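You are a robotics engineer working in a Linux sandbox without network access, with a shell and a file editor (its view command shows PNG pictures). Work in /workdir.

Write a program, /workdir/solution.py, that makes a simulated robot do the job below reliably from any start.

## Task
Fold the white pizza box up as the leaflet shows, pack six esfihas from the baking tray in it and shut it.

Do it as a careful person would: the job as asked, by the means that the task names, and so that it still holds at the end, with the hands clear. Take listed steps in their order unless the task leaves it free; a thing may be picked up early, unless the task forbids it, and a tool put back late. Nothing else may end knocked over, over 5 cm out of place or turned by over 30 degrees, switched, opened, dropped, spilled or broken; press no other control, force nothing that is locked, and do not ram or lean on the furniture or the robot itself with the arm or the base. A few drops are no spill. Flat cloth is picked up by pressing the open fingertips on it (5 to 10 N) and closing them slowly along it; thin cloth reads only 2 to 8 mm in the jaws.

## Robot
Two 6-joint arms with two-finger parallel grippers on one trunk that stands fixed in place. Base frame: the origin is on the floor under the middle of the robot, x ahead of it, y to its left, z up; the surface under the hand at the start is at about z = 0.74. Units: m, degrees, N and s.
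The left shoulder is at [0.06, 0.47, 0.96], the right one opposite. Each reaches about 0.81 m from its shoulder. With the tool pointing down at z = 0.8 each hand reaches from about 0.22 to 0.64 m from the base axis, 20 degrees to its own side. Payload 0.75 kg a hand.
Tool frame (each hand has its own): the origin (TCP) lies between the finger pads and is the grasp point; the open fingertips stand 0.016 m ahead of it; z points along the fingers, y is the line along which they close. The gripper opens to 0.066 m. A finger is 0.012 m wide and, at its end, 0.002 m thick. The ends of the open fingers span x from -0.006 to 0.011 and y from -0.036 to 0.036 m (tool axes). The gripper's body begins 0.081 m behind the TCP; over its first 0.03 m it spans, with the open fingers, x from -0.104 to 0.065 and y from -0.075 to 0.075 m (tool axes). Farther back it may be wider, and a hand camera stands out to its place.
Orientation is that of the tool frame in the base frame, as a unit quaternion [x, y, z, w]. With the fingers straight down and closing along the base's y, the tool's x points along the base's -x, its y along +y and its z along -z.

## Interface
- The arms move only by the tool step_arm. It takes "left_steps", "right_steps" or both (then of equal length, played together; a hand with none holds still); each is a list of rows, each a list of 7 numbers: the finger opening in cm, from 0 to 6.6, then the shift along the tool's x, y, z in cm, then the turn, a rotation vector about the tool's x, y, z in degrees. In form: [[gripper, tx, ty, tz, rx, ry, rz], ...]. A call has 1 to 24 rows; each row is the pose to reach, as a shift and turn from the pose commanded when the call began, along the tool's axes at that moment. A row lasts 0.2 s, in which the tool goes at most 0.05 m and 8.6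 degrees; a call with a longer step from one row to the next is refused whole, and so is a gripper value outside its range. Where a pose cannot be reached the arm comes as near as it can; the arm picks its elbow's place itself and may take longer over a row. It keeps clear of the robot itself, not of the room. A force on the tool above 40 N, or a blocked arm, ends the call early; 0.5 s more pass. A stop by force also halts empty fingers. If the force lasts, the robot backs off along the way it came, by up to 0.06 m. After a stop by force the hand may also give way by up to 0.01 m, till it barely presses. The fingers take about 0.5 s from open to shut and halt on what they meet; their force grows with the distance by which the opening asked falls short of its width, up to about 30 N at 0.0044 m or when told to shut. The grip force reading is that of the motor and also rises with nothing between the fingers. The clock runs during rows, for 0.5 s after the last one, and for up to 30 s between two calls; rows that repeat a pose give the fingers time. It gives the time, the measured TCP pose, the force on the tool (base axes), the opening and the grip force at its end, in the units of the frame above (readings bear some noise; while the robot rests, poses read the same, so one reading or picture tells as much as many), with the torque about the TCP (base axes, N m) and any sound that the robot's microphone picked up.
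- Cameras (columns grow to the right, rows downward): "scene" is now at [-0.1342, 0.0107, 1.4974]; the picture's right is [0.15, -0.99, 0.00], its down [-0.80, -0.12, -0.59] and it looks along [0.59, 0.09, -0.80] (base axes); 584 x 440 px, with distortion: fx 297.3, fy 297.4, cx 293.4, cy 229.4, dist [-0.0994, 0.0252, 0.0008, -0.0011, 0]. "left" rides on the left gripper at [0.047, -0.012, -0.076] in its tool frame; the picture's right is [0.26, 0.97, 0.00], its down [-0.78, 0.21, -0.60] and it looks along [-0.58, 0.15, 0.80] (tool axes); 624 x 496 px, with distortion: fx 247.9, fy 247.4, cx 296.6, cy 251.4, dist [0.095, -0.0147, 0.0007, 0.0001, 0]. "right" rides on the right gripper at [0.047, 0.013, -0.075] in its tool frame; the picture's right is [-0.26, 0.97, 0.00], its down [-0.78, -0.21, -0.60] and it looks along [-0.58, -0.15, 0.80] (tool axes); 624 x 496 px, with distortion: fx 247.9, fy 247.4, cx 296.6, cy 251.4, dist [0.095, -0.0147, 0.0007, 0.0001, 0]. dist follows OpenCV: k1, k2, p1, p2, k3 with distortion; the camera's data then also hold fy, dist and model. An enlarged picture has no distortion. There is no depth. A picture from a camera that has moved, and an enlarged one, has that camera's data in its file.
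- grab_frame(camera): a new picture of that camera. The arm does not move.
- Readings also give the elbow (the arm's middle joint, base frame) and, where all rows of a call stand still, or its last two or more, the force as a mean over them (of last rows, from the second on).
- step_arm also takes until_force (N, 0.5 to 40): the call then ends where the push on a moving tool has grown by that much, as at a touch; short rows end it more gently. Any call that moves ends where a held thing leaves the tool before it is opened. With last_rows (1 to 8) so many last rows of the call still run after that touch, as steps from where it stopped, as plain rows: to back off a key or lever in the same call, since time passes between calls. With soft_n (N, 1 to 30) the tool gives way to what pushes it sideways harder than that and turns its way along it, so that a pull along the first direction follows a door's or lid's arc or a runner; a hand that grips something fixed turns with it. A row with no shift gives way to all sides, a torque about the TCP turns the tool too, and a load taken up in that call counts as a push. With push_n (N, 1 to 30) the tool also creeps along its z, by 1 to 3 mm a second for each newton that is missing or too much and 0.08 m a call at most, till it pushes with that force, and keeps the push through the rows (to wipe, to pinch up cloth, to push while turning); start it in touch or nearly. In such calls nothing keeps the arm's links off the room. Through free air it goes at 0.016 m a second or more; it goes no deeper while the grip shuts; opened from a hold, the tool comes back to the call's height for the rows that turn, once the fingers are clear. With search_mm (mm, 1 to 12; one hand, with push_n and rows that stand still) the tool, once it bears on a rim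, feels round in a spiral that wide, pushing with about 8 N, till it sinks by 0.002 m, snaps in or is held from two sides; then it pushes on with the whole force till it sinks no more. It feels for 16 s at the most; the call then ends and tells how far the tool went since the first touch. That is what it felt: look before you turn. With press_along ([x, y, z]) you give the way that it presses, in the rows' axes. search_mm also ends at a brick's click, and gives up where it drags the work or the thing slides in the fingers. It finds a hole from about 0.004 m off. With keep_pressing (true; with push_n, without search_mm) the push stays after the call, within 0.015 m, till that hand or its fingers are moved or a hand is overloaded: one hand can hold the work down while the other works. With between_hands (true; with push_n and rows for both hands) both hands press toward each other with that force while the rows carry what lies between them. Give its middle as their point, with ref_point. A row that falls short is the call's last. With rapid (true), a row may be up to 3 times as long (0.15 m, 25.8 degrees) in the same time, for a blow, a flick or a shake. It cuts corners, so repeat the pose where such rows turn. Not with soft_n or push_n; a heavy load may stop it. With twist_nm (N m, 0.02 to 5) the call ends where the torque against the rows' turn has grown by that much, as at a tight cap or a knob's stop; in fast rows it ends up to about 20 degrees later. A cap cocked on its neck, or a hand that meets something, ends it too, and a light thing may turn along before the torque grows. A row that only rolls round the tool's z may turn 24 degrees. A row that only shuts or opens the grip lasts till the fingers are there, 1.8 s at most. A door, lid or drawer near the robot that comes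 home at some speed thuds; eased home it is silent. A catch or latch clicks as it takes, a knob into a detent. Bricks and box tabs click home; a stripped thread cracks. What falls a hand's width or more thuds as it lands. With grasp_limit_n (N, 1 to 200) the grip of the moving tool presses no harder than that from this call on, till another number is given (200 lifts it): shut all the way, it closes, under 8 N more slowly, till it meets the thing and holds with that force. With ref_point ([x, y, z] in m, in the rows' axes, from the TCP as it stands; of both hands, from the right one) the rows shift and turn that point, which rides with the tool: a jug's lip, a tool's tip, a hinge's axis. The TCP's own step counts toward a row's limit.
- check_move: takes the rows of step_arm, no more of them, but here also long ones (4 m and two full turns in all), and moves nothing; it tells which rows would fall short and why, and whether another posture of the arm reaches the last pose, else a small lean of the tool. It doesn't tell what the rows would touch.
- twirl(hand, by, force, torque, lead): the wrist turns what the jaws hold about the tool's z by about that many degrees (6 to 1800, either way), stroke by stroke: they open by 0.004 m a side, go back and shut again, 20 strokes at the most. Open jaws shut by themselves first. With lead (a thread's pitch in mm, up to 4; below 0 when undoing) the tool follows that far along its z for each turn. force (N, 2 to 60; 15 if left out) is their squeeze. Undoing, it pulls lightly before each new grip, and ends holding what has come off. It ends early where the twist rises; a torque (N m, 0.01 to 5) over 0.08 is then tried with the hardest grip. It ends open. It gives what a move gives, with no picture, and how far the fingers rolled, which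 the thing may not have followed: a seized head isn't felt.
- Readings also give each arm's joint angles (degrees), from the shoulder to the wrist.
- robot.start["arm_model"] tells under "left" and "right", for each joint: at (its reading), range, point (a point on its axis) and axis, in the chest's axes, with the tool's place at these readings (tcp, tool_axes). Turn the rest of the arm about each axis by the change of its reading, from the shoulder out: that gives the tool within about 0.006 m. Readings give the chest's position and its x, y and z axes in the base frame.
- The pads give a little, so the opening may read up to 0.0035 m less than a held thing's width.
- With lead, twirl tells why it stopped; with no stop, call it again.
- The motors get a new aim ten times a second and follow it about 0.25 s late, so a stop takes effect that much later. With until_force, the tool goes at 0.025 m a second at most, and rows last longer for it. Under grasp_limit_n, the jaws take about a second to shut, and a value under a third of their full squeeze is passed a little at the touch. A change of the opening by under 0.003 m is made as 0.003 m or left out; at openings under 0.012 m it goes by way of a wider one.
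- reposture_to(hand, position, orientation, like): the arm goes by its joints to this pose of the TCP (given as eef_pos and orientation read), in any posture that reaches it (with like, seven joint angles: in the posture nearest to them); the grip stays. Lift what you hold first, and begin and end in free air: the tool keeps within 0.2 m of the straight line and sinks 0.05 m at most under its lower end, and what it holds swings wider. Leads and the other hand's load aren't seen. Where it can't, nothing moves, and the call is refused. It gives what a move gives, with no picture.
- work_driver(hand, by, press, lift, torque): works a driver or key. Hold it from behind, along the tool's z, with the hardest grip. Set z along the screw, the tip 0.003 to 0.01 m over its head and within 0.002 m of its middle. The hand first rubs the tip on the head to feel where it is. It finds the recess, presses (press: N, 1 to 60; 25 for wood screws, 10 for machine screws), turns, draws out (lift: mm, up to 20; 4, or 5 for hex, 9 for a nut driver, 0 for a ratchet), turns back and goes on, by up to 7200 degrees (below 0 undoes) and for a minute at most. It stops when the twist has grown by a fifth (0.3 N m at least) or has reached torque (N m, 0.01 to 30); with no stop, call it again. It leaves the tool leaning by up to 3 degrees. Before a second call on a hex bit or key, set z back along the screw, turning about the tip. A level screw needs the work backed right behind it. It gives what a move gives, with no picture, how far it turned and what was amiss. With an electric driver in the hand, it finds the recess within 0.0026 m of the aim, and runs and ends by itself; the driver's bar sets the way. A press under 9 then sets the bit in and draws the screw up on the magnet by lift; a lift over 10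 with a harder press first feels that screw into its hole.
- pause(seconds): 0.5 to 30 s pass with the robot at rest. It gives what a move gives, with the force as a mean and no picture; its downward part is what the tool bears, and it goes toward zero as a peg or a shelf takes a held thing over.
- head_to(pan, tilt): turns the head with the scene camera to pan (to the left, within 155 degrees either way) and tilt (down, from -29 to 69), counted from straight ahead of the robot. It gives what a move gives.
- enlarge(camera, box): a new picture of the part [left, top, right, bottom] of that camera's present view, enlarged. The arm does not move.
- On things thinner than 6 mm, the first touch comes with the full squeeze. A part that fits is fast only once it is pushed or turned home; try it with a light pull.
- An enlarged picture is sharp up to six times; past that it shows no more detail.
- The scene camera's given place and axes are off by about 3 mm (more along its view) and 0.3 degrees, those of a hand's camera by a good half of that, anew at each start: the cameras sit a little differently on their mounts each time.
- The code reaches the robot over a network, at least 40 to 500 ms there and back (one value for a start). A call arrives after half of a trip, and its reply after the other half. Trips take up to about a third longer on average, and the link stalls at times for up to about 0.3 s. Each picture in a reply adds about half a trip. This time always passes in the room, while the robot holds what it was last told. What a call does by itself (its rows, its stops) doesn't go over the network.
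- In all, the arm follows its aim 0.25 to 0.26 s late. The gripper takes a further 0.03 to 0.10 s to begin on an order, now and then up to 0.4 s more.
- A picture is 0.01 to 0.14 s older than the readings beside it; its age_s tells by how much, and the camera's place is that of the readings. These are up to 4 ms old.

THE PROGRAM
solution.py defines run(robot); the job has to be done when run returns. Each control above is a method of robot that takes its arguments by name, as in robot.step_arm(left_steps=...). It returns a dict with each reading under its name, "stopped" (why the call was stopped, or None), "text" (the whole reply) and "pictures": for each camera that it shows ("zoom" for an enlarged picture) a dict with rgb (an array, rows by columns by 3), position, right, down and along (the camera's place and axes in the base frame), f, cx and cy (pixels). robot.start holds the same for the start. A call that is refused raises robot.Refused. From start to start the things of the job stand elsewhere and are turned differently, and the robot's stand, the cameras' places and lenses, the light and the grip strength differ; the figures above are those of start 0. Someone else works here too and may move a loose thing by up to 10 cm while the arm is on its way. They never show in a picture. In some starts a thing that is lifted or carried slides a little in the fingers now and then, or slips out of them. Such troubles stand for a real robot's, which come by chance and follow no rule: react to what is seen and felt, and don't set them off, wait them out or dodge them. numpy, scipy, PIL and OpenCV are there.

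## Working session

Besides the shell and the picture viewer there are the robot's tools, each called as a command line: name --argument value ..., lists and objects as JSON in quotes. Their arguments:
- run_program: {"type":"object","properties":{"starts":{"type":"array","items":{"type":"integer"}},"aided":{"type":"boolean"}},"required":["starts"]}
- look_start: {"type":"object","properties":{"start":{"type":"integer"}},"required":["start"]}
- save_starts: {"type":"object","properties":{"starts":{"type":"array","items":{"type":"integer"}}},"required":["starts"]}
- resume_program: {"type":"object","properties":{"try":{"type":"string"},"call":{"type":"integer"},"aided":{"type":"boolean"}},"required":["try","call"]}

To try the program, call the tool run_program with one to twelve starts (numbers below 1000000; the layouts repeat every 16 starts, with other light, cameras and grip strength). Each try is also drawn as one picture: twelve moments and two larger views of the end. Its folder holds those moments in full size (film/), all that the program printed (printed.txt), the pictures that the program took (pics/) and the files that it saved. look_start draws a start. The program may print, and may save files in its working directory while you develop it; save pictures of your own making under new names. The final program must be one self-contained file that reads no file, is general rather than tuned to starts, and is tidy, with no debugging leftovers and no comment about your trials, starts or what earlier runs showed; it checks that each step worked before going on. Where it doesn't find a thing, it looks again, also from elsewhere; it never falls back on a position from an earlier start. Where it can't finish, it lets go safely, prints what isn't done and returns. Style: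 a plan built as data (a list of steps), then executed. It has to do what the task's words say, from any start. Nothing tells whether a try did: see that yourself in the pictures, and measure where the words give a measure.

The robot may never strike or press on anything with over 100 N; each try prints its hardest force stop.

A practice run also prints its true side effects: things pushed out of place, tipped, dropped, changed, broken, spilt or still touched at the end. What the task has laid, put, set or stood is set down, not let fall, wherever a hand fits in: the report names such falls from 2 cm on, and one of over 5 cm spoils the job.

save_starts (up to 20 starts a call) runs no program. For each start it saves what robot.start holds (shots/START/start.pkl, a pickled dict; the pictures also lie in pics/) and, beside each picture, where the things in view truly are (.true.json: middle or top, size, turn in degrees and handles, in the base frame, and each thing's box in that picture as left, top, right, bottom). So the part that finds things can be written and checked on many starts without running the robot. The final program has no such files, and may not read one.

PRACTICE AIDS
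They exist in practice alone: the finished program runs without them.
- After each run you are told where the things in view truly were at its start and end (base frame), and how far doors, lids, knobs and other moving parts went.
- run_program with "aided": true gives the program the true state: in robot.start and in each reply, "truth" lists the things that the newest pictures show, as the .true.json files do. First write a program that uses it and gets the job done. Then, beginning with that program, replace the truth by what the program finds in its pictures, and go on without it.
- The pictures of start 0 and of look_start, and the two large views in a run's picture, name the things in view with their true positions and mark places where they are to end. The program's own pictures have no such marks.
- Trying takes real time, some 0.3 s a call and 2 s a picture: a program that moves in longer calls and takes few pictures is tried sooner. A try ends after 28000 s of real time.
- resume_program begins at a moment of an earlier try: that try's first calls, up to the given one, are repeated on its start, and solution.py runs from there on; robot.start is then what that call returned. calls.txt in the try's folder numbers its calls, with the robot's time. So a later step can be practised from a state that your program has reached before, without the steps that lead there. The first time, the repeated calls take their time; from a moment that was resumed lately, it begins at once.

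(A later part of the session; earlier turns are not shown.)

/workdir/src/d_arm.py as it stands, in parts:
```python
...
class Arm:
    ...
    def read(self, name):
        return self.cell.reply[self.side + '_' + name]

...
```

```bash
cd /workdir; cat src/d_arm.py; cat src/z_debug.py
```

```text
# ---------------------------------------------------------------- the arms

SHOULDER = {'left': np.array([60.0, 470, 960]), 'right': np.array([60.0, -470, 960])}
SIGNS = {'left': np.array([-1.0, 1, 1, -1, 1, -1]), 'right': np.ones(6)}
UPPER_ARM, FOREARM, HAND = np.array([59.55, 0, 300]), 300.0, 199.7
LOWEST, HIGHEST = np.array([-175, -104, 22, -175, -105, -175]), np.array([175, 63, 165, 175, 120, 175])
STIFFNESS = np.array([43.0, 230, 220, 70, 35, 10])  # N m / rad
LIKELY_ERROR = np.array([2, 1.5, 1.5, 3, 3, 3, 8, 8, 4, 2, 2, 2, 0.3, 0.3, 0.3])
PARKED = np.array([-15.0, -40, 125, 0, 45, 0])
TIP, CAMERA, OPEN = np.array([3, 0, 13.5]), np.array([47.0, 0, -76]), 66.0
SIGHT = about(1, -14)[:, 2]  # from the camera, through the part of its picture that the fingers leave free
HULL = np.array([(x, side * y, z) for side in (1, -1) for x, y, z in (
    (0, 36, 13), (0, 75, -81), (0, 75, -111), (-104, 30, -90), (65, 22, -76), (28, 28, -200), (-28, 28, -200))]) - TIP
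# Wrist postures: bent down, bent up, or with the whole arm in one upright plane.
BENT, FLIPPED, PLANAR = 1, -1, 0


class Pose(namedtuple('Pose', 'point axes grip', defaults=[None])):
    """The point between the fingertips, the tool's axes and the opening."""

    def above(self, height):
        return self._replace(point=self.point + height * UP)


def forward(side, joints):
    """TCP and tool axes, and a point and the axis of each joint."""
    angles = np.moveaxis(joints * SIGNS[side], -1, 0)
    R, point, pivots, hinges = np.eye(3), SHOULDER[side], [], []
    links = {1: UPPER_ARM, 2: UP * FOREARM, 5: UP * HAND}
    for k, axis in enumerate((2, 1, 1, 2, 1, 2)):
        R = R @ about(axis, angles[k])
        pivots.append(point)
        hinges.append(R[..., axis] * SIGNS[side][k])
        point = point + R @ links.get(k, np.zeros(3))
    return point, R, np.stack(np.broadcast_arrays(*pivots), -2), np.stack(hinges, -2)


def bearing(v):
    return np.degrees(np.arctan2(v[..., 1], v[..., 0]))


def arccos(x):
    return np.degrees(np.arccos(np.clip(x, -1, 1)))


def inverse(side, tcp, axes, posture):
    """Joint angles for a tool pose; out of reach, those of the stretched arm."""
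    wrist = tcp - axes[..., 2] * HAND - SHOULDER[side]
    waist, reach, upper = bearing(wrist), np.linalg.norm(wrist, axis=-1), np.linalg.norm(UPPER_ARM)
    slope, crook = arccos(wrist[..., 2] / reach), arccos(UPPER_ARM[2] / upper)
    shoulder = slope - crook - arccos((upper ** 2 + reach ** 2 - FOREARM ** 2) / (2 * upper * reach))
    fore = slope + arccos((FOREARM ** 2 + reach ** 2 - upper ** 2) / (2 * FOREARM * reach))
    M = about(1, -fore) @ about(2, -waist) @ axes
    if posture == PLANAR:
        hand = 0 * waist, bearing(M[..., [2, 0], 2]), bearing(M[..., 1, [1, 0]])
    else:
        hand = (bearing(posture * M[..., 2]), posture * arccos(M[..., 2, 2]),
                bearing(posture * M[..., 2, :] * [-1, 1, 1]))
    return np.stack([waist, shoulder, fore - shoulder, *hand], -1) * SIGNS[side]


def sag_and_friction(side, joints):
    """How far each joint sags under the arm's weight, and how far it trails a move."""
    _, R, pivots, hinges = forward(side, joints)
    shoulder, elbow, wrist = pivots[[0, 2, 3]]
    load = np.zeros(6)
    for centre, mass, last in ((0.35 * shoulder + 0.65 * elbow, 0.8, 1), ((elbow + wrist) / 2, 0.95, 2),
                               (wrist + 90 * R[:, 2], 0.75, 5)):
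        load += mass * 9.81e-3 * (np.cross(centre - pivots, -UP) * hinges).sum(1) * (np.arange(6) <= last)
    return (load * [0, 0.155, 0.145, 0.5, 0.8, 0],
            [0.33, 0.1, 0.43, 0.12, 0.13, 0.3] + abs(load) * [0, 0.08, 0, 0, 0.07, 0])


def stack(poses):
    return np.array([p.point for p in poses]), np.array([p.axes for p in poses])


def hull_of(points, axes):
    return points[..., None, :] + HULL @ np.swapaxes(axes, -1, -2)


class Arm:
    """One arm, commanded in true poses: it allows for its measured errors, sag, friction and softness."""

    def __init__(self, cell, side):
        self.cell, self.side = cell, side
        self.error = np.zeros(15)  # joint offsets, shoulder shift, camera shift and turn
        self.measured, self.posture, self.drift = False, BENT, np.zeros(6)
        self.sent, self.grip, self.goal = self.joints(), self.width, self.pose()

    def read(self, name):
        return self.cell.reply[self.side + '_' + name]

    @property
    def width(self):
        return 1000 * self.read('gripper_width')

    def joints(self):
        """The joint readings, made finer by the pose reading."""
        rough = np.delete(self.read('joint angles'), 2)
        fine = inverse(self.side, 1000 * np.array(self.read('eef_pos')),
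                       Rotation.from_quat(self.read('orientation')).as_matrix(), BENT if rough[4] >= 0 else FLIPPED)
        return fine if abs(fine - rough).max() < 0.5 else rough

    def pose(self, joints=None):
        tcp, axes = forward(self.side, (self.joints() if joints is None else joints) + self.error[:6])[:2]
        return Pose(tcp + axes @ TIP + self.error[6:9], axes)

    def solve(self, points, axes, posture):
        points = points - self.error[6:9]
        if posture == PLANAR:
            aimed = about(2, bearing(points - SHOULDER[self.side])) @ about(1, arccos(axes[..., 2, 2]))
            axes = aimed @ about(2, bearing((np.swapaxes(aimed, -1, -2) @ axes)[..., 1, [1, 0]]))
        return inverse(self.side, points - axes @ TIP, axes, posture) - self.error[:6]

    def azimuth(self, point):
        return bearing(point - self.error[6:9] - SHOULDER[self.side])

    def margin(self, points, axes, posture):
        """The least room along a path: degrees to the joints' limits, millimetres to things around."""
        joints = np.unwrap(self.solve(points, axes, posture), period=360, axis=-2)
        room = np.minimum(joints - LOWEST, HIGHEST - joints).min(-1)
        if posture != PLANAR:
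            room = np.minimum(room, abs(joints[..., 4]) - 12)
        return np.minimum(room, self.clearance(points, axes)).min(-1)

    def clearance(self, points, axes):
        """The hand's room from the robot's own platform and shoulder, and from the things around."""
        hull = hull_of(points, axes)
        x, y, z = np.moveaxis(hull - self.error[6:9] - SHOULDER[self.side], -1, 0)
        robot = np.minimum(np.maximum(x - 128, z + 65), np.hypot(x, y) - 115)
        return np.minimum(robot, self.cell.room.for_hand(hull)).min(-1)

    def resync(self):
        """After a stop the command is the pose that the arm had then; it has sagged from there since."""
        self.sent = self.joints() - 0.8 * sag_and_friction(self.side, self.joints())[0]

    def send(self, aims, grips, **options):
        """Play joint aims and openings as rows."""
        rows, joints, grip = [], self.sent, self.grip
        for aim, opening in zip(aims, grips):
            (p0, R0), (p1, R1) = forward(self.side, joints)[:2], forward(self.side, aim)[:2]
            count = int(max(np.linalg.norm(p1 - p0) / 44, np.linalg.norm(turn_of(R0.T @ R1)) / 8)) + 1
            rows += [[joints + (aim - joints) * k / count, grip + (opening - grip) * k / count]
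                     for k in range(1, count + 1)]
            joints, grip = aim, opening
        # The gripper makes no change under 3 mm, so small ones are gathered.
        grip, last, way = self.grip, 0, 0
        for index, row in enumerate(rows):
            if abs(row[1] - grip) > 3.05:
                grip, last, way = row[1], index, np.sign(row[1] - grip)
            row[1] = grip
        if (grips[-1] - grip) * way > 0:
            for row in rows[last:]:
                row[1] = grips[-1]
        while rows:
            p0, R0 = forward(self.side, self.sent)[:2]
            played = []
            for joints, grip in rows[:24]:
                p, R = forward(self.side, joints)[:2]
                played.append(np.r_[np.clip(grip, 0, OPEN) / 10, (p - p0) @ R0 / 10, turn_of(R0.T @ R)].tolist())
            reply = self.cell.call('step_arm', **{self.side + '_steps': played}, **options)
            stop = reply['stopped'] or ('out of reach' if 'out of reach' in reply['text'] else '')
            count = int(re.search(r'row (\d+)', stop + ' row 24').group(1))
            self.sent, self.grip = rows[:count][-1]
            rows = rows[count:] or rows[-1:] * bool(stop)
            if stop:
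                for arm in (self.cell.left, self.cell.right) if reply['stopped'] else [self]:
                    arm.resync()
                if 'left the tool' in stop:
                    return self.send(*zip(*rows), **options)
                self.goal = self.pose()
                raise Retry(stop)

    def path(self, poses, push=0.0, step=12, swing=5, **options):
        """Follow poses in straight lines, pushing down (or along a vector) with that many newtons."""
        force = -UP * push if np.isscalar(push) else push
        point, axes, grip = self.goal.point, self.goal.axes, self.grip
        targets, grips = [], [grip]
        for pose in poses:
            spin, opening = turn_of(axes.T @ pose.axes), grip if pose.grip is None else pose.grip
            count = int(max(np.linalg.norm(pose.point - point) / step, np.linalg.norm(spin) / swing, 1e-3) + 0.999)
            for t in np.arange(1, count + 1) / count:
                targets.append(self.solve(point + (pose.point - point) * t, axes @ turn(spin * t), self.posture))
                grips.append(grip + (opening - grip) * t)
            point, axes, grip = pose.point, pose.axes, opening
        before, aims = self.joints(), []
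        if abs(np.diff([before] + targets, axis=0)).max() > 60 or min(q[2] for q in targets) < 14:
            raise Retry('out of reach')
        for target in targets:
            sag, friction = sag_and_friction(self.side, target)
            tcp, R, pivots, hinges = forward(self.side, target)
            give = np.degrees(np.cross(tcp + R @ TIP - pivots, force) * hinges).sum(1) / 1000 / STIFFNESS
            self.drift = np.clip(self.drift + 2 * np.clip((target - before) / 0.08, -1, 1), -1, 1)
            if not aims:
                aims.append(before - sag + 0.8 * friction * self.drift + give)
            aims.append(target - sag + friction * self.drift + give)
            before = target
        self.goal = Pose(point, axes)
        self.send(aims, grips, **options)

    def move(self, point, push=0.0, **options):
        self.path([Pose(point, self.goal.axes)], push, **options)

    def press_on(self, poses, push, **options):
        """Follow poses with a firm push, eased where the force comes near a stop; returns the push that is left."""
        for first in range(0, len(poses), 3):
            push -= np.clip(np.linalg.norm(self.read('force')) - 25, 0, push / 2)
            self.path(poses[first:first + 3], push, **options)
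        return push

    def bear(self, push):
        """Press from where the hand stands, with no joint about to slip either way."""
        self.goal, self.drift = self.pose(), np.zeros(6)
        self.path([self.goal], push)

    def fingers(self, opening, **options):
        self.send([self.sent], [opening], **options)

    def settle(self):
        """Take up what is left between the hand and its goal."""
        for _ in range(3):
            if np.linalg.norm(self.pose().point - self.goal.point) < 1:
                return
            target = self.solve(self.goal.point, self.goal.axes, self.posture)
            miss, (sag, friction) = target - self.joints(), sag_and_friction(self.side, target)
            way = np.sign(miss) * (abs(miss) > 0.05)
            aim = np.where(way * self.drift > 0.9, self.sent + miss, target - sag + friction * way)
            self.drift = np.where(way == 0, self.drift, way)
            self.send([np.where(way == 0, self.sent, aim)], [self.grip])

    def touch(self, pose, push):
        """Come down on a surface; returns how much higher it lies than the pose."""
        self.path([pose.above(8)])
        self.settle()
        self.move(pose.point - 4 * UP, push, step=4)
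        higher = self.pose().point[2] - pose.point[2] - 1
        self.goal = Pose(pose.point + higher * UP, pose.axes)
        return higher

    def raised(self, joints, height):
        """These joints with the shoulder swung back until the hand is above that height."""
        tries = joints - np.outer(np.arange(0, 60, 1.5), [0, 1, 0, 0, 0, 0])
        lowest = hull_of(*self.pose(tries)[:2])[..., 2].min(-1)
        return tries[np.minimum(lowest, TABLE + height).argmax()]

    def swing_to(self, joints, grip=None):
        """Go by the joints through free air, as near as the arm can come."""
        self.goal, self.drift = self.pose(joints), np.zeros(6)
        if abs(joints - self.joints()).max() > 1.5 or grip is not None and abs(grip - self.grip) > 3:
            try:
                self.send([joints - sag_and_friction(self.side, joints)[0]], [self.grip if grip is None else grip],
                          grasp_limit_n=200)
            except Retry as stop:
                if str(stop) != 'out of reach':
                    raise

    def reposture(self, start, end, depth=0):
        aim = end - sag_and_friction(self.side, end)[0]
        tcp, axes = forward(self.side, aim)[:2]
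        try:
            reply = self.cell.call('reposture_to', hand=self.side, position=(tcp / 1000).tolist(),
                                   orientation=Rotation.from_matrix(axes).as_quat().tolist(),
                                   like=np.insert(aim, 2, 0).tolist())
        except Retry:
            if depth > 2:
                raise
            self.reposture(start, (start + end) / 2, depth + 1)
            return self.reposture((start + end) / 2, end, depth + 1)
        self.sent = aim
        if reply['stopped']:
            self.resync()
            raise Retry(reply['stopped'])

    def travel(self, target, grip=None):
        """Open the fingers, rise clear of everything, cross over and come down on these joint angles."""
        if self.grip < OPEN - 4:
            self.fingers(OPEN)
        ceiling = self.cell.ceiling()
        for height in ceiling + np.array([40, 110, 190, 270]):
            start, end = self.raised(self.joints(), height), self.raised(target, height)
            points, axes = self.pose(np.linspace(start, end, 40))[:2]
            if hull_of(points, axes)[..., 2].min() > TABLE + ceiling + 15 and self.clearance(points, axes).min() > 0:
                break
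        self.swing_to(start)
        self.reposture(start, end)
        self.swing_to(target, grip)

    def go(self, pose, posture):
        self.posture = posture
        self.travel(self.solve(pose.point, pose.axes, posture), pose.grip)

    def park(self):
        if abs(self.joints() - PARKED).max() > 5:
            self.travel(PARKED, OPEN)

    def let_go(self):
        """Open the fingers till nothing presses on them, and draw them out."""
        self.goal = self.pose()
        if self.goal.point[2] < TABLE + 80:
            for opening in steps(min(self.width, OPEN - 1), OPEN, 16):
                self.fingers(opening)
                if self.read('gripper_force') < 1:
                    break
            self.move(self.goal.point + 10 * UP - 45 * self.goal.axes[:, 2], grasp_limit_n=200)

    def view(self):
        joints, picture = self.joints(), self.cell.robot.grab_frame(camera=self.side)['pictures'][self.side]
        view = View(picture, self.cell.room, 1.5, lambda *stated: self.camera(joints, stated, self.error))
        view.joints = joints
        return view

    def camera(self, joints, stated, error):
        """Where a camera that is stated to be there truly is, if the arm has these errors."""
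        (p0, R0), (p1, R1) = (forward(self.side, joints + k * error[:6])[:2] for k in (0, 1))
        return (p1 + error[6:9] + R1 @ ((stated[0] - p0) @ R0 + error[9:12]),
                R1 @ turn(error[12:]) @ R0.T @ stated[1])

    def viewpoints(self, target, distance, tilts):
        """Poses and postures that have the target in sight."""
        lowest = TABLE + self.cell.ceiling()
        for azimuth, tilt, posture in product(range(0, 360, 30), tilts, (BENT, FLIPPED)):
            axes = about(2, azimuth) @ about(1, 180 - tilt)
            point = target + axes @ (TIP - CAMERA - distance * SIGHT)
            if (point[2] > lowest and self.clearance(point, axes) > 20
                    and self.margin(point[None], axes[None], posture) > 3):
                yield Pose(point, axes, OPEN), posture

    def fit(self, views, touched=None):
        """Fit the arm's errors to aligned pictures and to its joints on touching the card; returns their misses."""
        def misses(error):
            cameras = [self.camera(view.joints, view.stated, error) for view in views]
            return np.array([view.firmness @ np.r_[eye - view.eye, turn_of(axes @ view.axes.T)]
                             for view, (eye, axes) in zip(views, cameras)])

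        def residuals(error):
            self.error = error
            height = 0 if touched is None else self.pose(touched).point[2] - TABLE - CARD - 1
            return np.r_[misses(error).ravel(), error / LIKELY_ERROR, height / 0.5]

        self.error = least_squares(residuals, self.error, x_scale=LIKELY_ERROR, ftol=1e-4).x
        return np.linalg.norm(misses(self.error), axis=1)




# ================= debug harness (not part of the final program)
import pickle, time, os, glob, traceback, sys, builtins
np.set_printoptions(suppress=True, precision=1, linewidth=200)
CFG = dict(stop=None, cheat=True, only_survey=False)
exec(open('/workdir/src/cfg.py').read())
LOG = open('log.txt', 'w', buffering=1)
def log(*a): builtins.print(*a, file=LOG)
print = log
AB = {n: ''.join(w[0] for w in n.split()) for n in NAMES}; AB.update({'far wing': 'fW', 'near wing': 'nW'})
def fmt(v, n=0): return ' '.join('%.*f' % (n, x) for x in v)
TRUE = {'angles': {}, 'place': None, 'tilt': 0, 'fresh': set(), 'es': []}
OFF = np.zeros(3)
def read_truth(reply):
    TRUE['fresh'] = set(); es = []; TRUE['held'] = None
    for t in reply.get('truth') or []:
        n = t['name'].replace('white pizza box', '').strip().replace('left', 'near').replace('right', 'far').replace('lid wing', 'wing').replace('lid flap', 'flap')
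        if n == '': TRUE['place'] = np.array([t['centre'][0] * 1000, t['centre'][1] * 1000, t['yaw']]) + OFF; TRUE['tilt'] = t.get('tilt', 0); TRUE['fresh'].add('base')
        elif n in NAMES and 'now' in t: TRUE['angles'][n] = t['now']; TRUE['fresh'].add(n)
        elif n == 'esfiha': es.append(np.array(t['centre']) * 1000 + OFF * [1, 1, 0]); TRUE['held'] = (t.get('tilt'), round(t['foot_top_z'][0] * 1000 - TABLE)) if t['centre'][2] > 0.762 else TRUE.get('held')
    if es: TRUE['es'] = es
class Spy:
    def __init__(s, robot): s.r = robot; s.start = robot.start; s.Refused = robot.Refused; s.n = 0; s.cell = None; s.last = {}; s.pics = 0; s.reply = robot.start; read_truth(robot.start)
    def __getattr__(s, name):
        def f(**k):
            r = getattr(s.r, name)(**k); s.n += 1; read_truth(r); c = s.cell
            if name in ('grab_frame', 'enlarge'): s.pics += 1; s.pic = r['pictures'][k['camera'] if name == 'grab_frame' else 'zoom']; return r
            s.reply = r
            ch = ' '.join('%s=%.0f' % (AB[n], a) for n, a in TRUE['angles'].items() if abs(a - s.last.get(n, 0)) > 1.2)
            s.last.update({n: a for n, a in TRUE['angles'].items() if abs(a - s.last.get(n, 0)) > 1.2})
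            if name == 'step_arm' and c and c.box:
                h = 'left' if 'left_steps' in k else 'right'; arm = getattr(c, h); c.reply = r; p = arm.pose().point
                b = Box(TRUE['place']) if TRUE['place'] is not None else c.box
                who = [x.name for x in traceback.extract_stack()[:-1] if x.name not in ('send', 'call', 'path', 'move', 'press_on')][-1]
                ex = [l for l in r['text'].split('\n') if not l.startswith(('clock', 'left_', 'right_', 'chest', 'head', 'stops so far', 'left joints allow', 'right joints allow'))]
                if who != 'swing_to' or ex or ch: log('   %d %s %s @ %s e %s F %s g %.1f %.0fN %s box %s %s %s' % (s.n, who, h[0], fmt(b.to_box(p)), fmt((p - arm.goal.point) @ b.axes), fmt(r[h + '_force']), arm.width, r[h + '_gripper_force'], ch, fmt(b.place), TRUE['tilt'] or '', ('HELD %s %s ' % TRUE['held'] if TRUE['held'] else '') + (str(ex)[:130] if ex else '')))
            elif r.get('stopped') or ch: log('   %d %s %s %s' % (s.n, name, r.get('stopped') or '', ch))
            return r
        return f
def true_box(box):
    b = box.bent(TRUE['angles']) if TRUE['angles'] else box.copy()
    if TRUE['place'] is not None and 'base' in TRUE['fresh']: b.place = np.where(abs(b.place - TRUE['place']) > [4, 4, 1.5], TRUE['place'], b.place)
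    return b
SEEN = []
def compare(cell, tag, prior, outcomes):
    expected = {n for o in outcomes for n in o}
    spy, b = cell.robot, cell.box
    bad = {n: (b[n], TRUE['angles'][n]) for n in TRUE['fresh'] if n != 'base' and abs(b[n] - TRUE['angles'][n]) > (2 if n in ('lid', 'back wall') else 3.5)}
    d = b.place - TRUE['place'] if 'base' in TRUE['fresh'] else np.zeros(3)
    log(' %s %d pic %d t %.0f place %s d %s' % (tag, spy.n, spy.pics, spy.reply['clock'], fmt(b.place), fmt(d, 1)), ' '.join('%s=%.0f' % (AB[n], b[n]) for n in NAMES if n in expected), 'BAD ' + ' '.join('%s %.0f/%.0f' % (AB[n], *v) for n, v in bad.items()) if bad else '')
    SEEN.append(dict(tag=tag, n=spy.n, pic=spy.pics, joints=cell.left.joints(), error=cell.left.error.copy(), prior=(prior.place, prior.angles), outcomes=outcomes, est=(b.place.copy(), b.angles.copy()), true=(TRUE['place'], dict(TRUE['angles']), set(TRUE['fresh']))))
    if CFG['cheat']:
        for n, v in bad.items():
            if abs(v[0] - v[1]) > 6: b.angles[NAMES.index(n)] = v[1]
def wrap(cls, name):
    old = getattr(cls, name)
    def deco(f): setattr(cls, name, lambda *a, **k: f(old, *a, **k))
    return deco
@wrap(Cell, 'look')
def _(old, cell):
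    prior, outcomes = cell.box.copy(), cell.outcomes
    old(cell); compare(cell, 'LOOK', prior, outcomes); save(cell)
@wrap(Cell, 'take_stock')
def _(old, cell):
    old(cell); save(cell)
    log(' STOCK', cell.robot.n, np.round(cell.packed).astype(int).tolist(), len(cell.outside), 'true', [np.round(cell.box.to_box(e)).astype(int).tolist() for e in TRUE['es'] if outside_by(cell.box, e) < 20])
@wrap(Cell, 'check_lid')
def _(old, cell):
    prior, outcomes = cell.box.copy(), cell.outcomes
    old(cell); pickle.dump((cell.robot.pic, prior.place, prior.angles, TRUE), open('lid%d.pkl' % cell.robot.n, 'wb')); compare(cell, 'LID', prior, outcomes); save(cell)
def save(cell):
    if TRUE['place'] is not None:
        st = dict(off=OFF, place=cell.box.place, angles=cell.box.angles, el=cell.left.error, er=cell.right.error, stage=STATE.get('stage', 0), room_file=STATE['room'], extra={k: v for k, v in cell.__dict__.items() if k in ('packed', 'outside', 'vacated', 'clicks', 'locked')}, mr=cell.right.measured, title=PLAN[STATE.get('stage', 0)].title)
        pickle.dump(st, open('/workdir/state2/%.2f_%.4f.pkl' % (cell.robot.reply['clock'], cell.robot.reply['left_eef_pos'][0]), 'wb'))
@wrap(Cell, 'approach')
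def _(old, cell, crease, hover, posture, outcomes):
    prior = cell.box.copy(); old(cell, crease, hover, posture, outcomes); compare(cell, 'hover %s %s %+d %+d' % (AB[crease.name], fmt(crease.spot[:2]), crease.sign, posture), prior, [])
@wrap(Cell, 'confirm')
def _(old, cell, arm, *a):
    prior = cell.box.copy(); ok = old(cell, arm, *a)
    if not ok or arm.side == 'right' or cell.right.measured: compare(cell, 'confirm %s %s' % (arm.side, ok), prior, [])
    return ok
@wrap(Cell, 'overview')
def _(old, cell):
    v = old(cell); pickle.dump(cell.robot.pic, open('overview%d.pkl' % cell.robot.n, 'wb')); return v
@wrap(Cell, 'measure')
def _(old, cell, arm, count):
    vs = old(cell, arm, count); log('MEASURED', arm.side, arm.error, 'box', cell.box.place, TRUE['place'])
    if arm.side == 'left' and TRUE['place'] is not None: OFF[:] += cell.box.place - TRUE['place']; TRUE['place'] = cell.box.place.copy()
    STATE['room'] = '/workdir/state2/room_%d.bin' % (abs(hash(cell.box.place.tobytes())) % 10 ** 9); pickle.dump(cell.room.__dict__, open(STATE['room'], 'wb'))
    return vs
PLAN = [st._replace(look=getattr(Cell, st.look.__name__)) for st in PLAN]
STATE = {}; T0 = time.time()
VIEWS = []
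@wrap(Arm, 'fit')
def _(old, arm, *a, **k):
    m = old(arm, *a, **k)
    if m.max() > 5: log(' FIT', arm.side, m)
    return m
@wrap(Arm, 'view')
def _(old, arm):
    v = old(arm); b = arm.cell.box
    VIEWS.append(dict(pic=arm.cell.robot.pics, n=arm.cell.robot.n, side=arm.side, joints=v.joints, error=arm.error.copy(), place=b.place.copy(), angles=b.angles.copy(), true=(TRUE['place'], dict(TRUE['angles']), set(TRUE['fresh']), list(TRUE['es'])))); return v
@wrap(Cell, 'close_up')
def _(old, cell, points):
    v = old(cell, points); b = cell.box or Box((0, 0, 0))
    VIEWS.append(dict(pic=cell.robot.pics, n=cell.robot.n, side='scene', joints=cell.left.joints(), error=None, place=b.place.copy(), angles=b.angles.copy(), true=(TRUE['place'], dict(TRUE['angles']), set(TRUE['fresh']), list(TRUE['es'])))); return v
_attempt, _work, _move_box, _Cell = attempt, work, move_box, Cell
def attempt(cell, step):
    log('STEP', step.move.__name__, *step.arguments[:1], 'call', cell.robot.n, 'real %.0f' % (time.time() - T0))
    if CFG['stop'] and CFG['stop'] in step.move.__name__ + ' ' + str(step.arguments[:1]): raise SystemExit
    return _attempt(cell, step)
def move_box(cell, *a): log(' MOVE'); return _move_box(cell, *a)
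_pick_up = pick_up
def pick_up(arm, source, tilt): log(' PICK', arm.side, fmt(arm.cell.box.to_box(source)), tilt); return _pick_up(arm, source, tilt)
def work(cell, stage): STATE['stage'] = PLAN.index(stage); return _work(cell, stage)
def resume(spy):
    r = spy.start; f = min(glob.glob('/workdir/state2/*.pkl'), key=lambda f: abs(np.array(f[16:-4].split('_'), float) - [r['clock'], r['left_eef_pos'][0]]) @ [1, 100])
    st = pickle.load(open(f, 'rb')); OFF[:] = st['off']; read_truth(r); cell = spy.cell = _Cell(spy); cell.room.__dict__ = pickle.load(open(st['room_file'], 'rb')); STATE['room'] = st['room_file']
    cell.left.error, cell.right.error, cell.left.measured, cell.right.measured = st['el'], st['er'], True, st.get('mr', False); cell.box = true_box(Box(st['place'], st['angles'])); cell.__dict__.update(st['extra'])
    for arm in (cell.left, cell.right): arm.goal = arm.pose()
    cell.overview()
    log('RESUMED', f, r['clock'], cell.box.place, cell.box.angles)
    if 'resume' in CFG: return CFG['resume'](cell)
    for stage in PLAN[st['stage'] + ('title' not in st):]:
        if not work(cell, stage): log('GAVE UP', stage.title); break
_run = run
def run(robot):
    global Cell
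    spy, t0, end = Spy(robot), time.time(), 'done'
    def Cell(r): spy.cell = _Cell(r); return spy.cell
    try:
        if robot.start['clock'] > 0: resume(spy)
        elif CFG['only_survey']: CFG['only_survey'](Cell(spy))
        else: _run(spy)
    except SystemExit: end = 'stopped'
    except Exception as e: log(traceback.format_exc()); end = repr(e)[:150]
    pickle.dump(SEEN, open('seen.pkl', 'wb')); pickle.dump(VIEWS, open('views.pkl', 'wb')); b = spy.cell.box
    builtins.print(end, 'calls', spy.n, 'real %.0f' % (time.time() - t0), ' '.join('%s=%.0f' % (AB[n], a) for n, a in (TRUE['angles'].items() or zip(NAMES, b.angles)) if abs(a) > 3))
    if not CFG.get('keep_view'): robot.head_to(pan=150, tilt=-25); robot.grab_frame(camera='scene')
```

```bash
cd /workdir/runs; awk '/STEP raise_wall/{p=1} p{print} /STEP fold_strip/{c++} c>=3{exit}' 128_start219/log.txt | cut -c1-190 | head -90
```

```text
STEP raise_wall call 586 real 987
 hover fw 0 -106 -1 +1 590 pic 149 t 940 place 398 513 2 d -0.0 3.2 0.1  BAD wt 6/10
   591 slide_in l @ -0 -185 52 e -1 1 0 F 1 -1 3 g 29.7 0N  box 398 510 2  
   592 settle l @ -0 -186 51 e -1 1 -1 F -4 3 2 g 29.7 0N  box 398 510 2  
   593 settle l @ 1 -187 52 e 1 -1 0 F -7 4 2 g 29.7 0N  box 398 510 2  
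   594 slide_in l @ 0 -137 9 e -0 -3 4 F 2 -7 9 g 16.8 0N  box 398 510 2  
   595 raise_wall l @ -1 -132 19 e -2 1 -2 F 3 -4 -2 g 3.2 23N fw=34 box 397 519 2  
   596 raise_wall l @ 0 -104 33 e -1 1 4 F -3 0 20 g 3.2 23N fw=94 wt=8 iw=8 nfe=106 ffe=105 ns=76 fs=76 box 397 518 2  
   597 raise_wall l @ 1 -122 28 e 2 0 2 F -4 2 7 g 2.4 23N fw=59 wt=6 iw=6 nfe=80 ffe=80 box 399 516 2  
   598 raise_wall l @ -1 -123 27 e 0 -1 1 F -4 3 1 g 16.4 0N fw=47 wt=8 nfe=75 ffe=74 box 399 516 2  
   599 raise_wall l @ -2 -163 93 e -1 -1 0 F -1 0 -4 g 16.4 0N fw=46 box 399 516 2  
   600 fingers l @ -1 -163 93 e -1 -1 1 F 0 1 -5 g 66.1 0N  box 399 516 2  
 LOOK 606 pic 152 t 966 place 395 517 3 d -3.8 1.3 0.3 fw=45 
STEP crease_top call 606 real 1020
 hover fw 0 -106 -1 +1 610 pic 154 t 972 place 397 518 3 d -2.1 1.9 0.4  
   611 pinch_and_roll l @ -2 -137 34 e -1 1 -1 F -2 0 3 g 2.4 22N wt=10 box 399 517 2  
   612 pinch_and_roll l @ -3 -106 47 e -1 1 -1 F -3 -1 4 g 2.4 23N fw=88 wt=22 iw=9 nfe=91 ffe=91 box 399 521 2  
   613 pinch_and_roll l @ -2 -102 47 e 0 3 2 F -8 0 21 g 4.6 23N fw=92 wt=35 iw=22 nfe=99 ffe=99 box 400 521 2  
   614 crease_top l @ -0 -132 39 e -0 -2 1 F -4 1 5 g 2.4 23N fw=52 wt=23 iw=9 nfe=78 ffe=78 ns=77 fs=77 box 398 514 2  
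   615 crease_top l @ 0 -130 38 e 0 0 0 F -5 0 2 g 18.5 0N fw=49 wt=15 nfe=76 ffe=76 box 398 514 2  
   616 crease_top l @ 1 -143 104 e 1 1 -1 F -1 2 -4 g 18.5 0N  box 398 515 2  
   617 fingers l @ 0 -144 106 e 0 -0 1 F -1 -0 -4 g 65.8 0N  box 398 515 2  
 LOOK 623 pic 157 t 996 place 395 517 3 d -2.7 1.8 0.4 fw=47 wt=7 iw=11 BAD wt 7/15
STEP crease_top call 623 real 1059
 hover fw 0 -106 -1 +1 627 pic 159 t 1003 place 396 516 3 d -1.4 1.3 0.4  BAD wt 7/15
   628 pinch_and_roll l @ -2 -135 35 e -1 1 -1 F -1 -0 2 g 2.4 23N fw=48 box 398 515 2  
   629 pinch_and_roll l @ -1 -108 47 e -1 -0 -1 F -6 -1 4 g 2.4 23N fw=87 wt=27 nfe=89 ffe=89 box 399 521 1  
   630 pinch_and_roll l @ -0 -103 47 e 0 3 1 F -8 0 19 g 4.2 23N fw=92 wt=41 iw=17 nfe=99 ffe=100 box 399 521 1  
   631 crease_top l @ -0 -134 38 e -1 -2 -0 F -4 2 3 g 2.4 23N fw=51 wt=25 iw=9 nfe=78 ffe=78 box 397 513 2  
   632 crease_top l @ 0 -131 38 e -0 0 -0 F -6 1 1 g 18.5 0N wt=19 box 397 513 2  
   633 crease_top l @ 1 -143 105 e -0 0 -0 F -0 1 -4 g 18.5 0N  box 397 513 2  
   634 fingers l @ 0 -144 106 e -0 -1 1 F -1 0 -4 g 65.8 0N  box 397 513 2  
 LOOK 641 pic 162 t 1027 place 394 513 3 d -2.5 0.6 0.4 fw=49 wt=16 iw=14 BAD iw 14/9
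STEP fold_strip call 641 real 1096
 hover fw 0 -106 -1 +1 645 pic 164 t 1034 place 397 515 3 d 0.1 1.8 0.3  BAD iw 14/9
   646 pinch_and_roll l @ -0 -139 58 e -1 1 -0 F 1 -1 4 g 2.1 23N  box 397 514 2  
   647 pinch_and_roll l @ -1 -105 63 e -1 -0 -1 F -5 -2 4 g 2.1 23N fw=74 wt=34 iw=18 nfe=85 ffe=85 box 399 517 1  
   648 pinch_and_roll l @ -0 -84 55 e -0 1 -0 F -8 -2 16 g 2.1 23N fw=92 wt=41 iw=28 nfe=98 ffe=99 ns=79 fs=79 box 399 517 1  
   649 roll_strip l @ -0 -69 41 e 0 2 4 F -1 2 14 g 33.3 3N wt=44 iw=52 ffe=97 ns=81 fs=81 box 399 517 1  
   650 roll_strip l @ 0 -72 52 e 1 -2 0 F -6 1 17 g 30.4 0N iw=74 nfe=94 ffe=94 ns=83 fs=83 box 399 517 1  
   651 roll_strip l @ -1 -88 45 e 0 6 -0 F -5 6 15 g 0.0 0N fw=89 wt=46 iw=77 nfe=92 ffe=92 box 398 527 2  
   652 roll_strip l @ -1 -89 45 e -0 4 -2 F -5 2 11 g 2.4 1N fw=85 iw=74 nfe=89 ffe=89 box 399 526 1  
   653 roll_strip l @ 0 -103 53 e -2 5 -3 F 5 3 -0 g 49.7 0N wt=44 box 397 520 1  
   654 roll_strip l @ 0 -106 34 e -2 2 -3 F -6 4 6 g 50.4 2N fw=84 box 397 519 1  
   655 clamp_strip l @ 1 -93 33 e -2 1 0 F -0 -1 2 g 26.9 2N fw=91 wt=45 iw=90 nfe=93 ffe=93 ns=85 fs=85 box 397 513 1  ['stopped in row 9 (left hand): the held thing left the tool; the comm
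   656 clamp_strip l @ 1 -93 33 e -1 0 0 F 3 -0 4 g 26.6 1N  box 397 513 1  
   657 clamp_strip l @ 2 -95 11 e -0 -3 -1 F 2 -3 8 g 28.3 6N iw=107 nfe=92 ffe=92 ns=86 fs=86 box 397 511 1  
   658 clamp_strip l @ 3 -102 12 e 3 0 1 F -4 0 4 g 15.4 16N wt=50 iw=122 nfe=90 ffe=90 box 397 513 2 2 
   659 fingers l @ 3 -103 12 e 3 -1 1 F -1 -1 4 g 11.2 19N wt=55 ns=87 fs=87 box 398 513 2 2 
   660 clamp_strip l @ 2 -104 6 e 1 0 1 F 1 -1 20 g 11.9 14N wt=58 iw=121 box 396 515 2  
   661 clamp_strip l @ 2 -104 6 e 1 -0 1 F 3 -0 19 g 12.3 7N  box 396 515 2  
   662 clamp_strip l @ 2 -104 6 e 1 -0 1 F 1 -0 13 g 12.3 4N  box 396 515 2  
   663 clamp_strip l @ 2 -104 6 e 1 -0 1 F 3 -0 14 g 12.3 5N  box 396 515 2  
   664 fingers l @ 3 -113 8 e 1 -4 3 F 2 -2 16 g 29.0 0N  box 396 520 2  
   665 clamp_strip l @ 0 -103 12 e -0 -1 0 F 0 0 -5 g 65.8 0N fw=51 wt=31 iw=70 nfe=82 ffe=81 ns=84 fs=82 box 397 515 2  
   666 clamp_strip l @ -1 -101 97 e -1 1 0 F -1 -0 -4 g 65.8 0N  box 397 515 2  
 LOOK 672 pic 167 t 1081 place 393 516 3 d -3.3 1.3 0.2 fw=51 wt=45 iw=57 ns=84 nfe=80 fs=83 ffe=80 BAD iw 57/70 wt 45/31
STEP fold_strip call 672 real 1174
 hover fw 0 -106 -1 +1 676 pic 169 t 1091 place 396 518 3 d -0.8 2.7 0.4  BAD iw 57/70 wt 45/31
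   677 slide_in l @ -1 -141 54 e -1 1 1 F 1 -1 2 g 49.0 0N  box 397 515 2  
   678 settle l @ -1 -141 52 e -1 1 -1 F -5 3 4 g 49.0 0N  box 397 515 2  
   679 settle l @ 1 -142 54 e 0 0 1 F -1 -0 -4 g 49.0 0N  box 397 515 2  
   680 slide_in l @ -1 -120 39 e -1 1 1 F 0 -2 3 g 49.0 0N  box 397 515 2  
   681 clamp_strip l @ -0 -99 46 e -0 -5 14 F -7 -2 34 g 30.8 10N fw=79 wt=27 iw=88 nfe=88 ffe=121 ns=85 fs=92 box 397 516 2  
   682 clamp_strip l @ -0 -100 47 e 1 -5 36 F 0 -0 2 g 31.8 0N fw=76 wt=33 iw=83 ffe=107 fs=90 box 398 516 2  ['stopped in row 4 (left hand): the force on the tool passed its limit at 52 N (
trying again: stopped in row 4 (left hand): the force on the tool passed its limit at 52 N (the readings are from after the stop); the commanded pose is now the measured one
   683 fingers l @ 0 -100 47 e 1 1 -0 F 0 1 2 g 43.7 1N fw=75 ffe=87 fs=85 box 398 517 2  
   684 let_go l @ -2 -97 101 e -1 0 -1 F -1 0 -3 g 43.7 0N fw=51 iw=70 nfe=82 ffe=81 ns=84 fs=82 box 398 517 2  
   685 fingers l @ -1 -96 102 e 0 1 -1 F -1 0 -3 g 65.5 0N  box 398 517 2  
 LOOK 691 pic 172 t 1114 place 395 518 2 d -2.5 1.0 0.1 fw=52 wt=43 iw=59 ns=84 nfe=80 fs=83 ffe=79 BAD iw 59/70 wt 43/32
STEP fold_strip call 691 real 1216
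```

```bash
cd /workdir/runs; cat > /tmp/strip.py <<'E'
import glob,re,sys
for d in sorted(sum([glob.glob('/workdir/runs/%s_start*'%r) for r in sys.argv[1:]],[])):
    try: L=open(d+'/log.txt').read().split('\n')
    except: continue
    cur={'fw':0,'wt':0,'iw':0}; out=[]; on=False; mx=None; name=None; grip=0; hov=''
    for l in L:
        m=re.search(r' g [\d.]+ (\d+)N',l)
        if m: grip=max(grip,int(m.group(1)))
        if l.startswith('STEP'):
            if name in('crease_top','fold_strip','press_strip'): out.append('%s[%s max %d,%d -> %d,%d,%d]'%(name[:4],hov,mx[0],mx[1],cur['fw'],cur['wt'],cur['iw']))
            elif name=='raise_wall': out.append('wall -> %d,%d,%d'%(cur['fw'],cur['wt'],cur['iw']))
            name=l.split()[1]; mx=[0,0]
        if l.startswith(' hover'):
            hov=' '.join(l.split()[4:6])+' '+','.join(l.split()[12:15])
        if l.startswith('   '):
            for k in cur:
                m=re.search(r' %s=(-?\d+)'%k,l)
                if m: cur[k]=int(m.group(1))
            if mx: mx=[max(mx[0],cur['fw']),max(mx[1],cur['wt'])]
    print(d.split('/')[-1],'grip',grip,' '.join(out[:6]))
E
python3 /tmp/strip.py 123 128
```

```text
123_start14 grip 34 wall -> 45,3,3 crea[-1 +1 427,382,-18 max 92,57 -> 50,27,3] fold[-1 +1 426,383,-18 max 91,98 -> 91,80,99] pres[+1 +1 429,400,-18 max 91,91 -> 89,91,88]
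123_start16 grip 34 wall -> 47,1,1 crea[-1 +1 361,416,1 max 93,57 -> 49,27,2] fold[-1 +1 357,417,2 max 91,98 -> 89,80,99] pres[+1 +1 357,434,2 max 89,91 -> 89,91,88]
123_start17 grip 24 wall -> 46,4,3 crea[-1 +1 369,447,1 max 93,55 -> 51,26,3] fold[-1 +1 368,446,2 max 91,98 -> 91,80,99] pres[+1 +1 364,462,2 max 91,92 -> 89,92,88]
123_start18 grip 26 wall -> 47,4,3 crea[-1 +1 373,441,2 max 91,55 -> 46,26,4] fold[-1 +1 372,444,2 max 91,98 -> 91,80,99] pres[+1 +1 370,459,3 max 91,90 -> 89,90,88]
123_start19 grip 34 wall -> 47,4,5 crea[-1 +1 321,592,-0 max 93,55 -> 50,26,5] fold[-1 +1 321,593,-0 max 91,98 -> 90,80,99] pres[+1 +1 319,613,-1 max 90,80 -> 90,80,99] pres[+1 +1 320,581,-1 max 90,91 -> 90,91,89]
123_start20 grip 31 wall -> 47,4,4 crea[-1 +1 394,529,-15 max 94,57 -> 50,27,4] fold[-1 +1 393,529,-15 max 90,98 -> 90,80,99] pres[+1 +1 398,548,-15 max 90,92 -> 90,92,88]
123_start23 grip 34 wall -> 48,3,3 crea[-1 +1 392,462,2 max 93,56 -> 48,26,3] fold[-1 +1 392,462,2 max 90,98 -> 90,81,98] pres[+1 +1 387,476,2 max 90,90 -> 90,90,89]
123_start24 grip 24 wall -> 47,5,4 crea[-1 +1 347,424,1 max 92,56 -> 49,26,4] fold[-1 +1 345,426,1 max 91,98 -> 91,81,98] pres[+1 +1 340,436,1 max 91,91 -> 89,91,88]
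123_start26 grip 34 wall -> 48,3,3 crea[-1 +1 348,421,1 max 93,58 -> 48,27,3] fold[-1 +1 348,421,1 max 91,98 -> 91,80,99] pres[+1 +1 343,437,1 max 91,91 -> 89,91,88]
123_start27 grip 34 wall -> 48,3,3 crea[-1 +1 378,444,2 max 93,57 -> 50,27,3] fold[-1 +1 375,444,2 max 90,98 -> 90,80,99] pres[+1 +1 372,462,3 max 90,91 -> 89,91,88]
123_start29 grip 23 wall -> 47,6,4 crea[-1 +1 349,414,1 max 91,50 -> 50,24,4] fold[-1 +1 345,414,1 max 91,98 -> 91,81,98] pres[+1 +1 343,433,0 max 91,91 -> 89,91,88]
123_start6 grip 22 wall -> 47,5,6 crea[-1 +1 348,421,1 max 91,50 -> 50,23,6] fold[-1 +1 347,421,2 max 91,98 -> 91,81,98] pres[+1 +1 346,437,1 max 91,90 -> 89,90,89]
128_start100 grip 31 wall -> 47,4,3 crea[-1 +1 387,512,-4 max 93,57 -> 49,27,3] fold[-1 +1 385,513,-4 max 90,98 -> 90,80,99] pres[+1 +1 382,531,-5 max 90,89 -> 90,89,90]
128_start204 grip 34 wall -> 47,2,2 crea[-1 +1 358,421,1 max 94,58 -> 49,27,2] fold[-1 +1 354,421,1 max 91,98 -> 91,80,99] pres[+1 +1 352,436,2 max 91,91 -> 89,91,88]
128_start205 grip 34 wall -> 47,3,2 crea[-1 +1 378,439,2 max 92,58 -> 48,27,3] fold[-1 +1 376,441,1 max 90,97 -> 90,81,98] pres[+1 +1 375,457,1 max 90,92 -> 90,92,87]
128_start206 grip 34 wall -> 47,3,3 crea[-1 +1 430,458,-4 max 94,56 -> 48,26,3] fold[-1 +1 430,458,-4 max 91,98 -> 89,81,98] pres[+1 +1 427,472,-4 max 89,92 -> 89,92,87]
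128_start207 grip 25 wall -> 46,4,3 crea[-1 +1 333,422,1 max 92,57 -> 49,26,4] fold[-1 +1 331,422,2 max 91,97 -> 91,80,99] pres[+1 +1 328,436,2 max 91,91 -> 89,91,88]
128_start211 grip 28 wall -> 47,3,3 crea[-1 +1 345,420,2 max 92,59 -> 49,27,3] fold[-1 +1 345,421,2 max 91,98 -> 91,80,99] pres[+1 +1 344,438,1 max 91,91 -> 89,91,88]
128_start213 grip 34 wall -> 46,3,2 crea[-1 +1 368,444,1 max 92,59 -> 48,27,3] fold[-1 +1 367,445,1 max 91,98 -> 90,76,102] pres[+1 +1 364,462,1 max 90,90 -> 90,90,89]
128_start215 grip 25 wall -> 47,3,3 crea[-1 +1 374,441,1 max 92,56 -> 48,27,3] fold[-1 +1 372,445,1 max 91,98 -> 91,80,99] pres[+1 +1 370,461,1 max 91,92 -> 89,92,87]
128_start217 grip 29 wall -> 47,3,3 crea[-1 +1 393,464,2 max 91,61 -> 49,30,3] fold[-1 +1 391,465,2 max 91,98 -> 91,81,99] pres[+1 +1 387,480,3 max 91,90 -> 89,90,89]
128_start218 grip 34 wall -> 47,3,3 crea[-1 +1 348,417,2 max 92,62 -> 48,31,2] fold[-1 +1 348,418,2 max 91,98 -> 91,81,98] pres[+1 +1 347,434,2 max 91,91 -> 89,91,88]
128_start219 grip 24 wall -> 46,8,6 crea[-1 +1 397,518,3 max 92,35 -> 49,15,9] crea[-1 +1 396,516,3 max 92,41 -> 51,19,9] fold[-1 +1 397,515,3 max 92,58 -> 51,31,70] fold[-1 +1 396,518,3 max 79,33 -> 51,33,70] fold[-1 +1 398,519,3 max 79,35 -> 51,32,70]
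128_start97 grip 34 wall -> 47,4,4 crea[-1 +1 349,418,1 max 91,58 -> 48,28,2] fold[-1 +1 350,418,1 max 91,98 -> 91,81,98] pres[+1 +1 347,433,1 max 91,91 -> 89,91,88]
```

```bash
cd /workdir/runs; for d in 123_start* 128_start*; do echo "$d $(awk '/STEP crease_top/{p=1} /STEP fold_strip/{exit} p&&/hover/{print $16,$17}' $d/log.txt | head -1)"; awk '/STEP crease_top/{p=1} /STEP fold_strip/{exit} p&&/pinch_and_roll/{print}' $d/log.txt | sed -n '1p;3p' | sed 's/pinch_and_roll l//; s/box.*//' ; done
```

```text
123_start14 d 3.5
   533  @ 1 -137 34 e -1 1 -0 F 1 -3 2 g 2.2 33N  
   535  @ 2 -101 45 e -1 3 -0 F -8 3 16 g 2.2 33N wt=57 nfe=106 ffe=106 ns=80 
123_start16 d 3.3
   576  @ 4 -138 35 e -1 -0 -0 F 1 -2 2 g 2.0 34N ffe=75 
   578  @ 6 -101 46 e -0 0 0 F -6 1 18 g 2.3 33N ns=79 nfe=108 wt=57 fs=79 ffe=108 
123_start17 d 2.7
   575  @ -1 -139 34 e -2 1 -1 F 2 -3 1 g 2.3 23N  
   577  @ 1 -102 45 e 0 3 -1 F -7 2 17 g 2.5 23N fs=78 fw=93 wt=55 ffe=107 ns=79 iw=6 nfe=106 
123_start18 d 1.8
   511  @ 3 -140 36 e -1 -0 0 F 3 -3 3 g 2.4 25N  
   513  @ 3 -102 47 e 0 2 1 F -7 1 17 g 2.4 25N wt=55 iw=8 nfe=104 ffe=103 ns=80 fs=80 
123_start19 d -11.7
   515  @ -18 -137 34 e -0 1 -1 F 0 -2 3 g 2.1 33N  
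   517  @ -15 -103 45 e 0 3 -0 F -4 -1 20 g 2.4 33N wt=55 fw=93 nfe=108 ffe=108 ns=78 
123_start20 d 1.1
   509  @ 0 -136 35 e -2 2 0 F 1 -1 2 g 2.3 30N  
   511  @ 1 -101 46 e -0 2 -0 F -7 -1 17 g 2.3 30N fw=94 wt=57 ffe=110 fs=78 ns=78 nfe=110 
123_start23 d 1.4
   518  @ 4 -137 37 e 0 1 1 F 1 -1 2 g 2.2 33N  
   520  @ 3 -99 46 e 1 2 0 F -7 -0 17 g 2.3 32N wt=56 nfe=111 ffe=111 ns=78 fs=78 
123_start24 d 2.1
   512  @ 2 -138 35 e -1 1 -0 F 4 -4 3 g 2.3 23N  
   514  @ 1 -101 46 e -1 1 0 F -6 0 19 g 2.7 23N nfe=105 ns=80 wt=56 ffe=106 fs=79 
123_start26 d 2.1
   487  @ 1 -137 37 e -1 1 1 F -1 1 3 g 2.2 34N  
   489  @ 2 -101 46 e -0 1 0 F -5 1 19 g 2.4 33N nfe=108 ns=79 wt=58 ffe=109 fs=79 
123_start27 d 0.0
   495  @ 0 -136 35 e -1 2 -1 F -1 0 2 g 2.1 33N  
   497  @ 1 -101 45 e -1 2 -0 F -8 2 19 g 2.2 33N nfe=109 fw=93 wt=57 ns=78 ffe=109 fs=78 
123_start29 d 1.2
   531  @ 1 -137 36 e 0 1 1 F -0 -1 2 g 2.4 22N  
   533  @ 2 -103 47 e -0 2 1 F -6 2 19 g 3.4 22N nfe=101 ns=80 wt=50 iw=8 ffe=103 fs=79 
123_start6 d 1.6
   535  @ 0 -138 36 e -1 1 -1 F 2 -3 2 g 2.3 21N  
   537  @ 1 -104 46 e -1 0 0 F -8 1 19 g 3.3 21N nfe=103 wt=50 iw=11 ns=79 ffe=103 fs=79 
128_start100 d -0.7
   577  @ 1 -137 35 e 1 0 -1 F 1 -1 2 g 2.2 30N  
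   579  @ 1 -101 45 e 1 1 -0 F -6 -1 17 g 2.2 30N fw=93 wt=57 ffe=107 nfe=107 fs=80 ns=80 
128_start204 d 0.7
   566  @ 1 -138 36 e 0 1 0 F 1 -1 2 g 2.2 32N  
   568  @ 4 -102 46 e -0 1 0 F -6 1 19 g 2.2 33N nfe=110 ns=78 wt=58 ffe=110 fs=78 
128_start205 d 2.7
   497  @ 3 -138 35 e -0 0 1 F 1 -1 1 g 2.0 33N  
   499  @ 4 -102 46 e -0 2 0 F -8 1 18 g 2.2 33N ns=79 nfe=108 wt=58 fs=78 ffe=109 
128_start206 d 3.2
   543  @ 1 -139 36 e -0 0 1 F 1 -0 2 g 2.1 33N  
   545  @ 3 -100 46 e 1 2 0 F -4 -1 15 g 2.2 33N wt=56 fw=94 nfe=110 ffe=110 ns=78 fs=78 
128_start207 d 0.3
   499  @ 0 -139 36 e -1 1 1 F 1 -1 2 g 2.2 24N  
   501  @ 2 -102 46 e -0 2 0 F -8 1 19 g 2.5 24N nfe=106 wt=57 ns=80 ffe=108 fs=78 
128_start211 d 1.2
   524  @ -0 -137 35 e -2 1 -1 F -1 1 1 g 2.4 27N  
   526  @ 2 -102 46 e -0 1 0 F -7 0 20 g 2.4 27N nfe=109 wt=59 ns=77 ffe=105 fs=79 
128_start213 d 2.7
   511  @ 3 -138 35 e 0 0 0 F 3 -4 2 g 2.2 33N  
   513  @ 4 -102 46 e -0 1 0 F -6 1 19 g 2.2 33N nfe=105 ns=80 wt=59 ffe=106 fs=80 
128_start215 d 2.2
   517  @ 3 -136 34 e -2 2 -1 F -2 1 1 g 2.4 24N  
   519  @ 3 -103 46 e -1 2 -0 F -10 1 19 g 2.4 23N wt=56 fw=92 iw=6 nfe=104 ffe=104 ns=80 fs=80 
128_start217 d 1.7
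   454  @ 1 -139 35 e -0 1 -1 F 0 -0 2 g 2.4 28N  
   456  @ 2 -104 45 e -1 2 -1 F -7 0 16 g 2.4 28N ns=81 fw=89 fs=80 wt=61 nfe=101 ffe=102 
128_start218 d 1.5
   465  @ -2 -136 35 e -2 1 -0 F 1 -2 3 g 2.2 33N  
   467  @ 0 -104 46 e -2 0 -0 F -6 1 19 g 2.2 33N nfe=102 ns=80 fw=89 wt=62 ffe=104 fs=79 
128_start219 d -2.1
   611  @ -2 -137 34 e -1 1 -1 F -2 0 3 g 2.4 22N wt=10 
   613  @ -2 -102 47 e 0 3 2 F -8 0 21 g 4.6 23N fw=92 wt=35 iw=22 nfe=99 ffe=99 
128_start97 d 1.5
   478  @ -1 -138 35 e -1 0 0 F 0 0 2 g 2.1 33N wt=2 iw=2 
   480  @ 0 -103 46 e 0 1 -0 F -4 0 17 g 2.4 33N wt=58 nfe=104 ffe=105 ns=81 fs=80 
```

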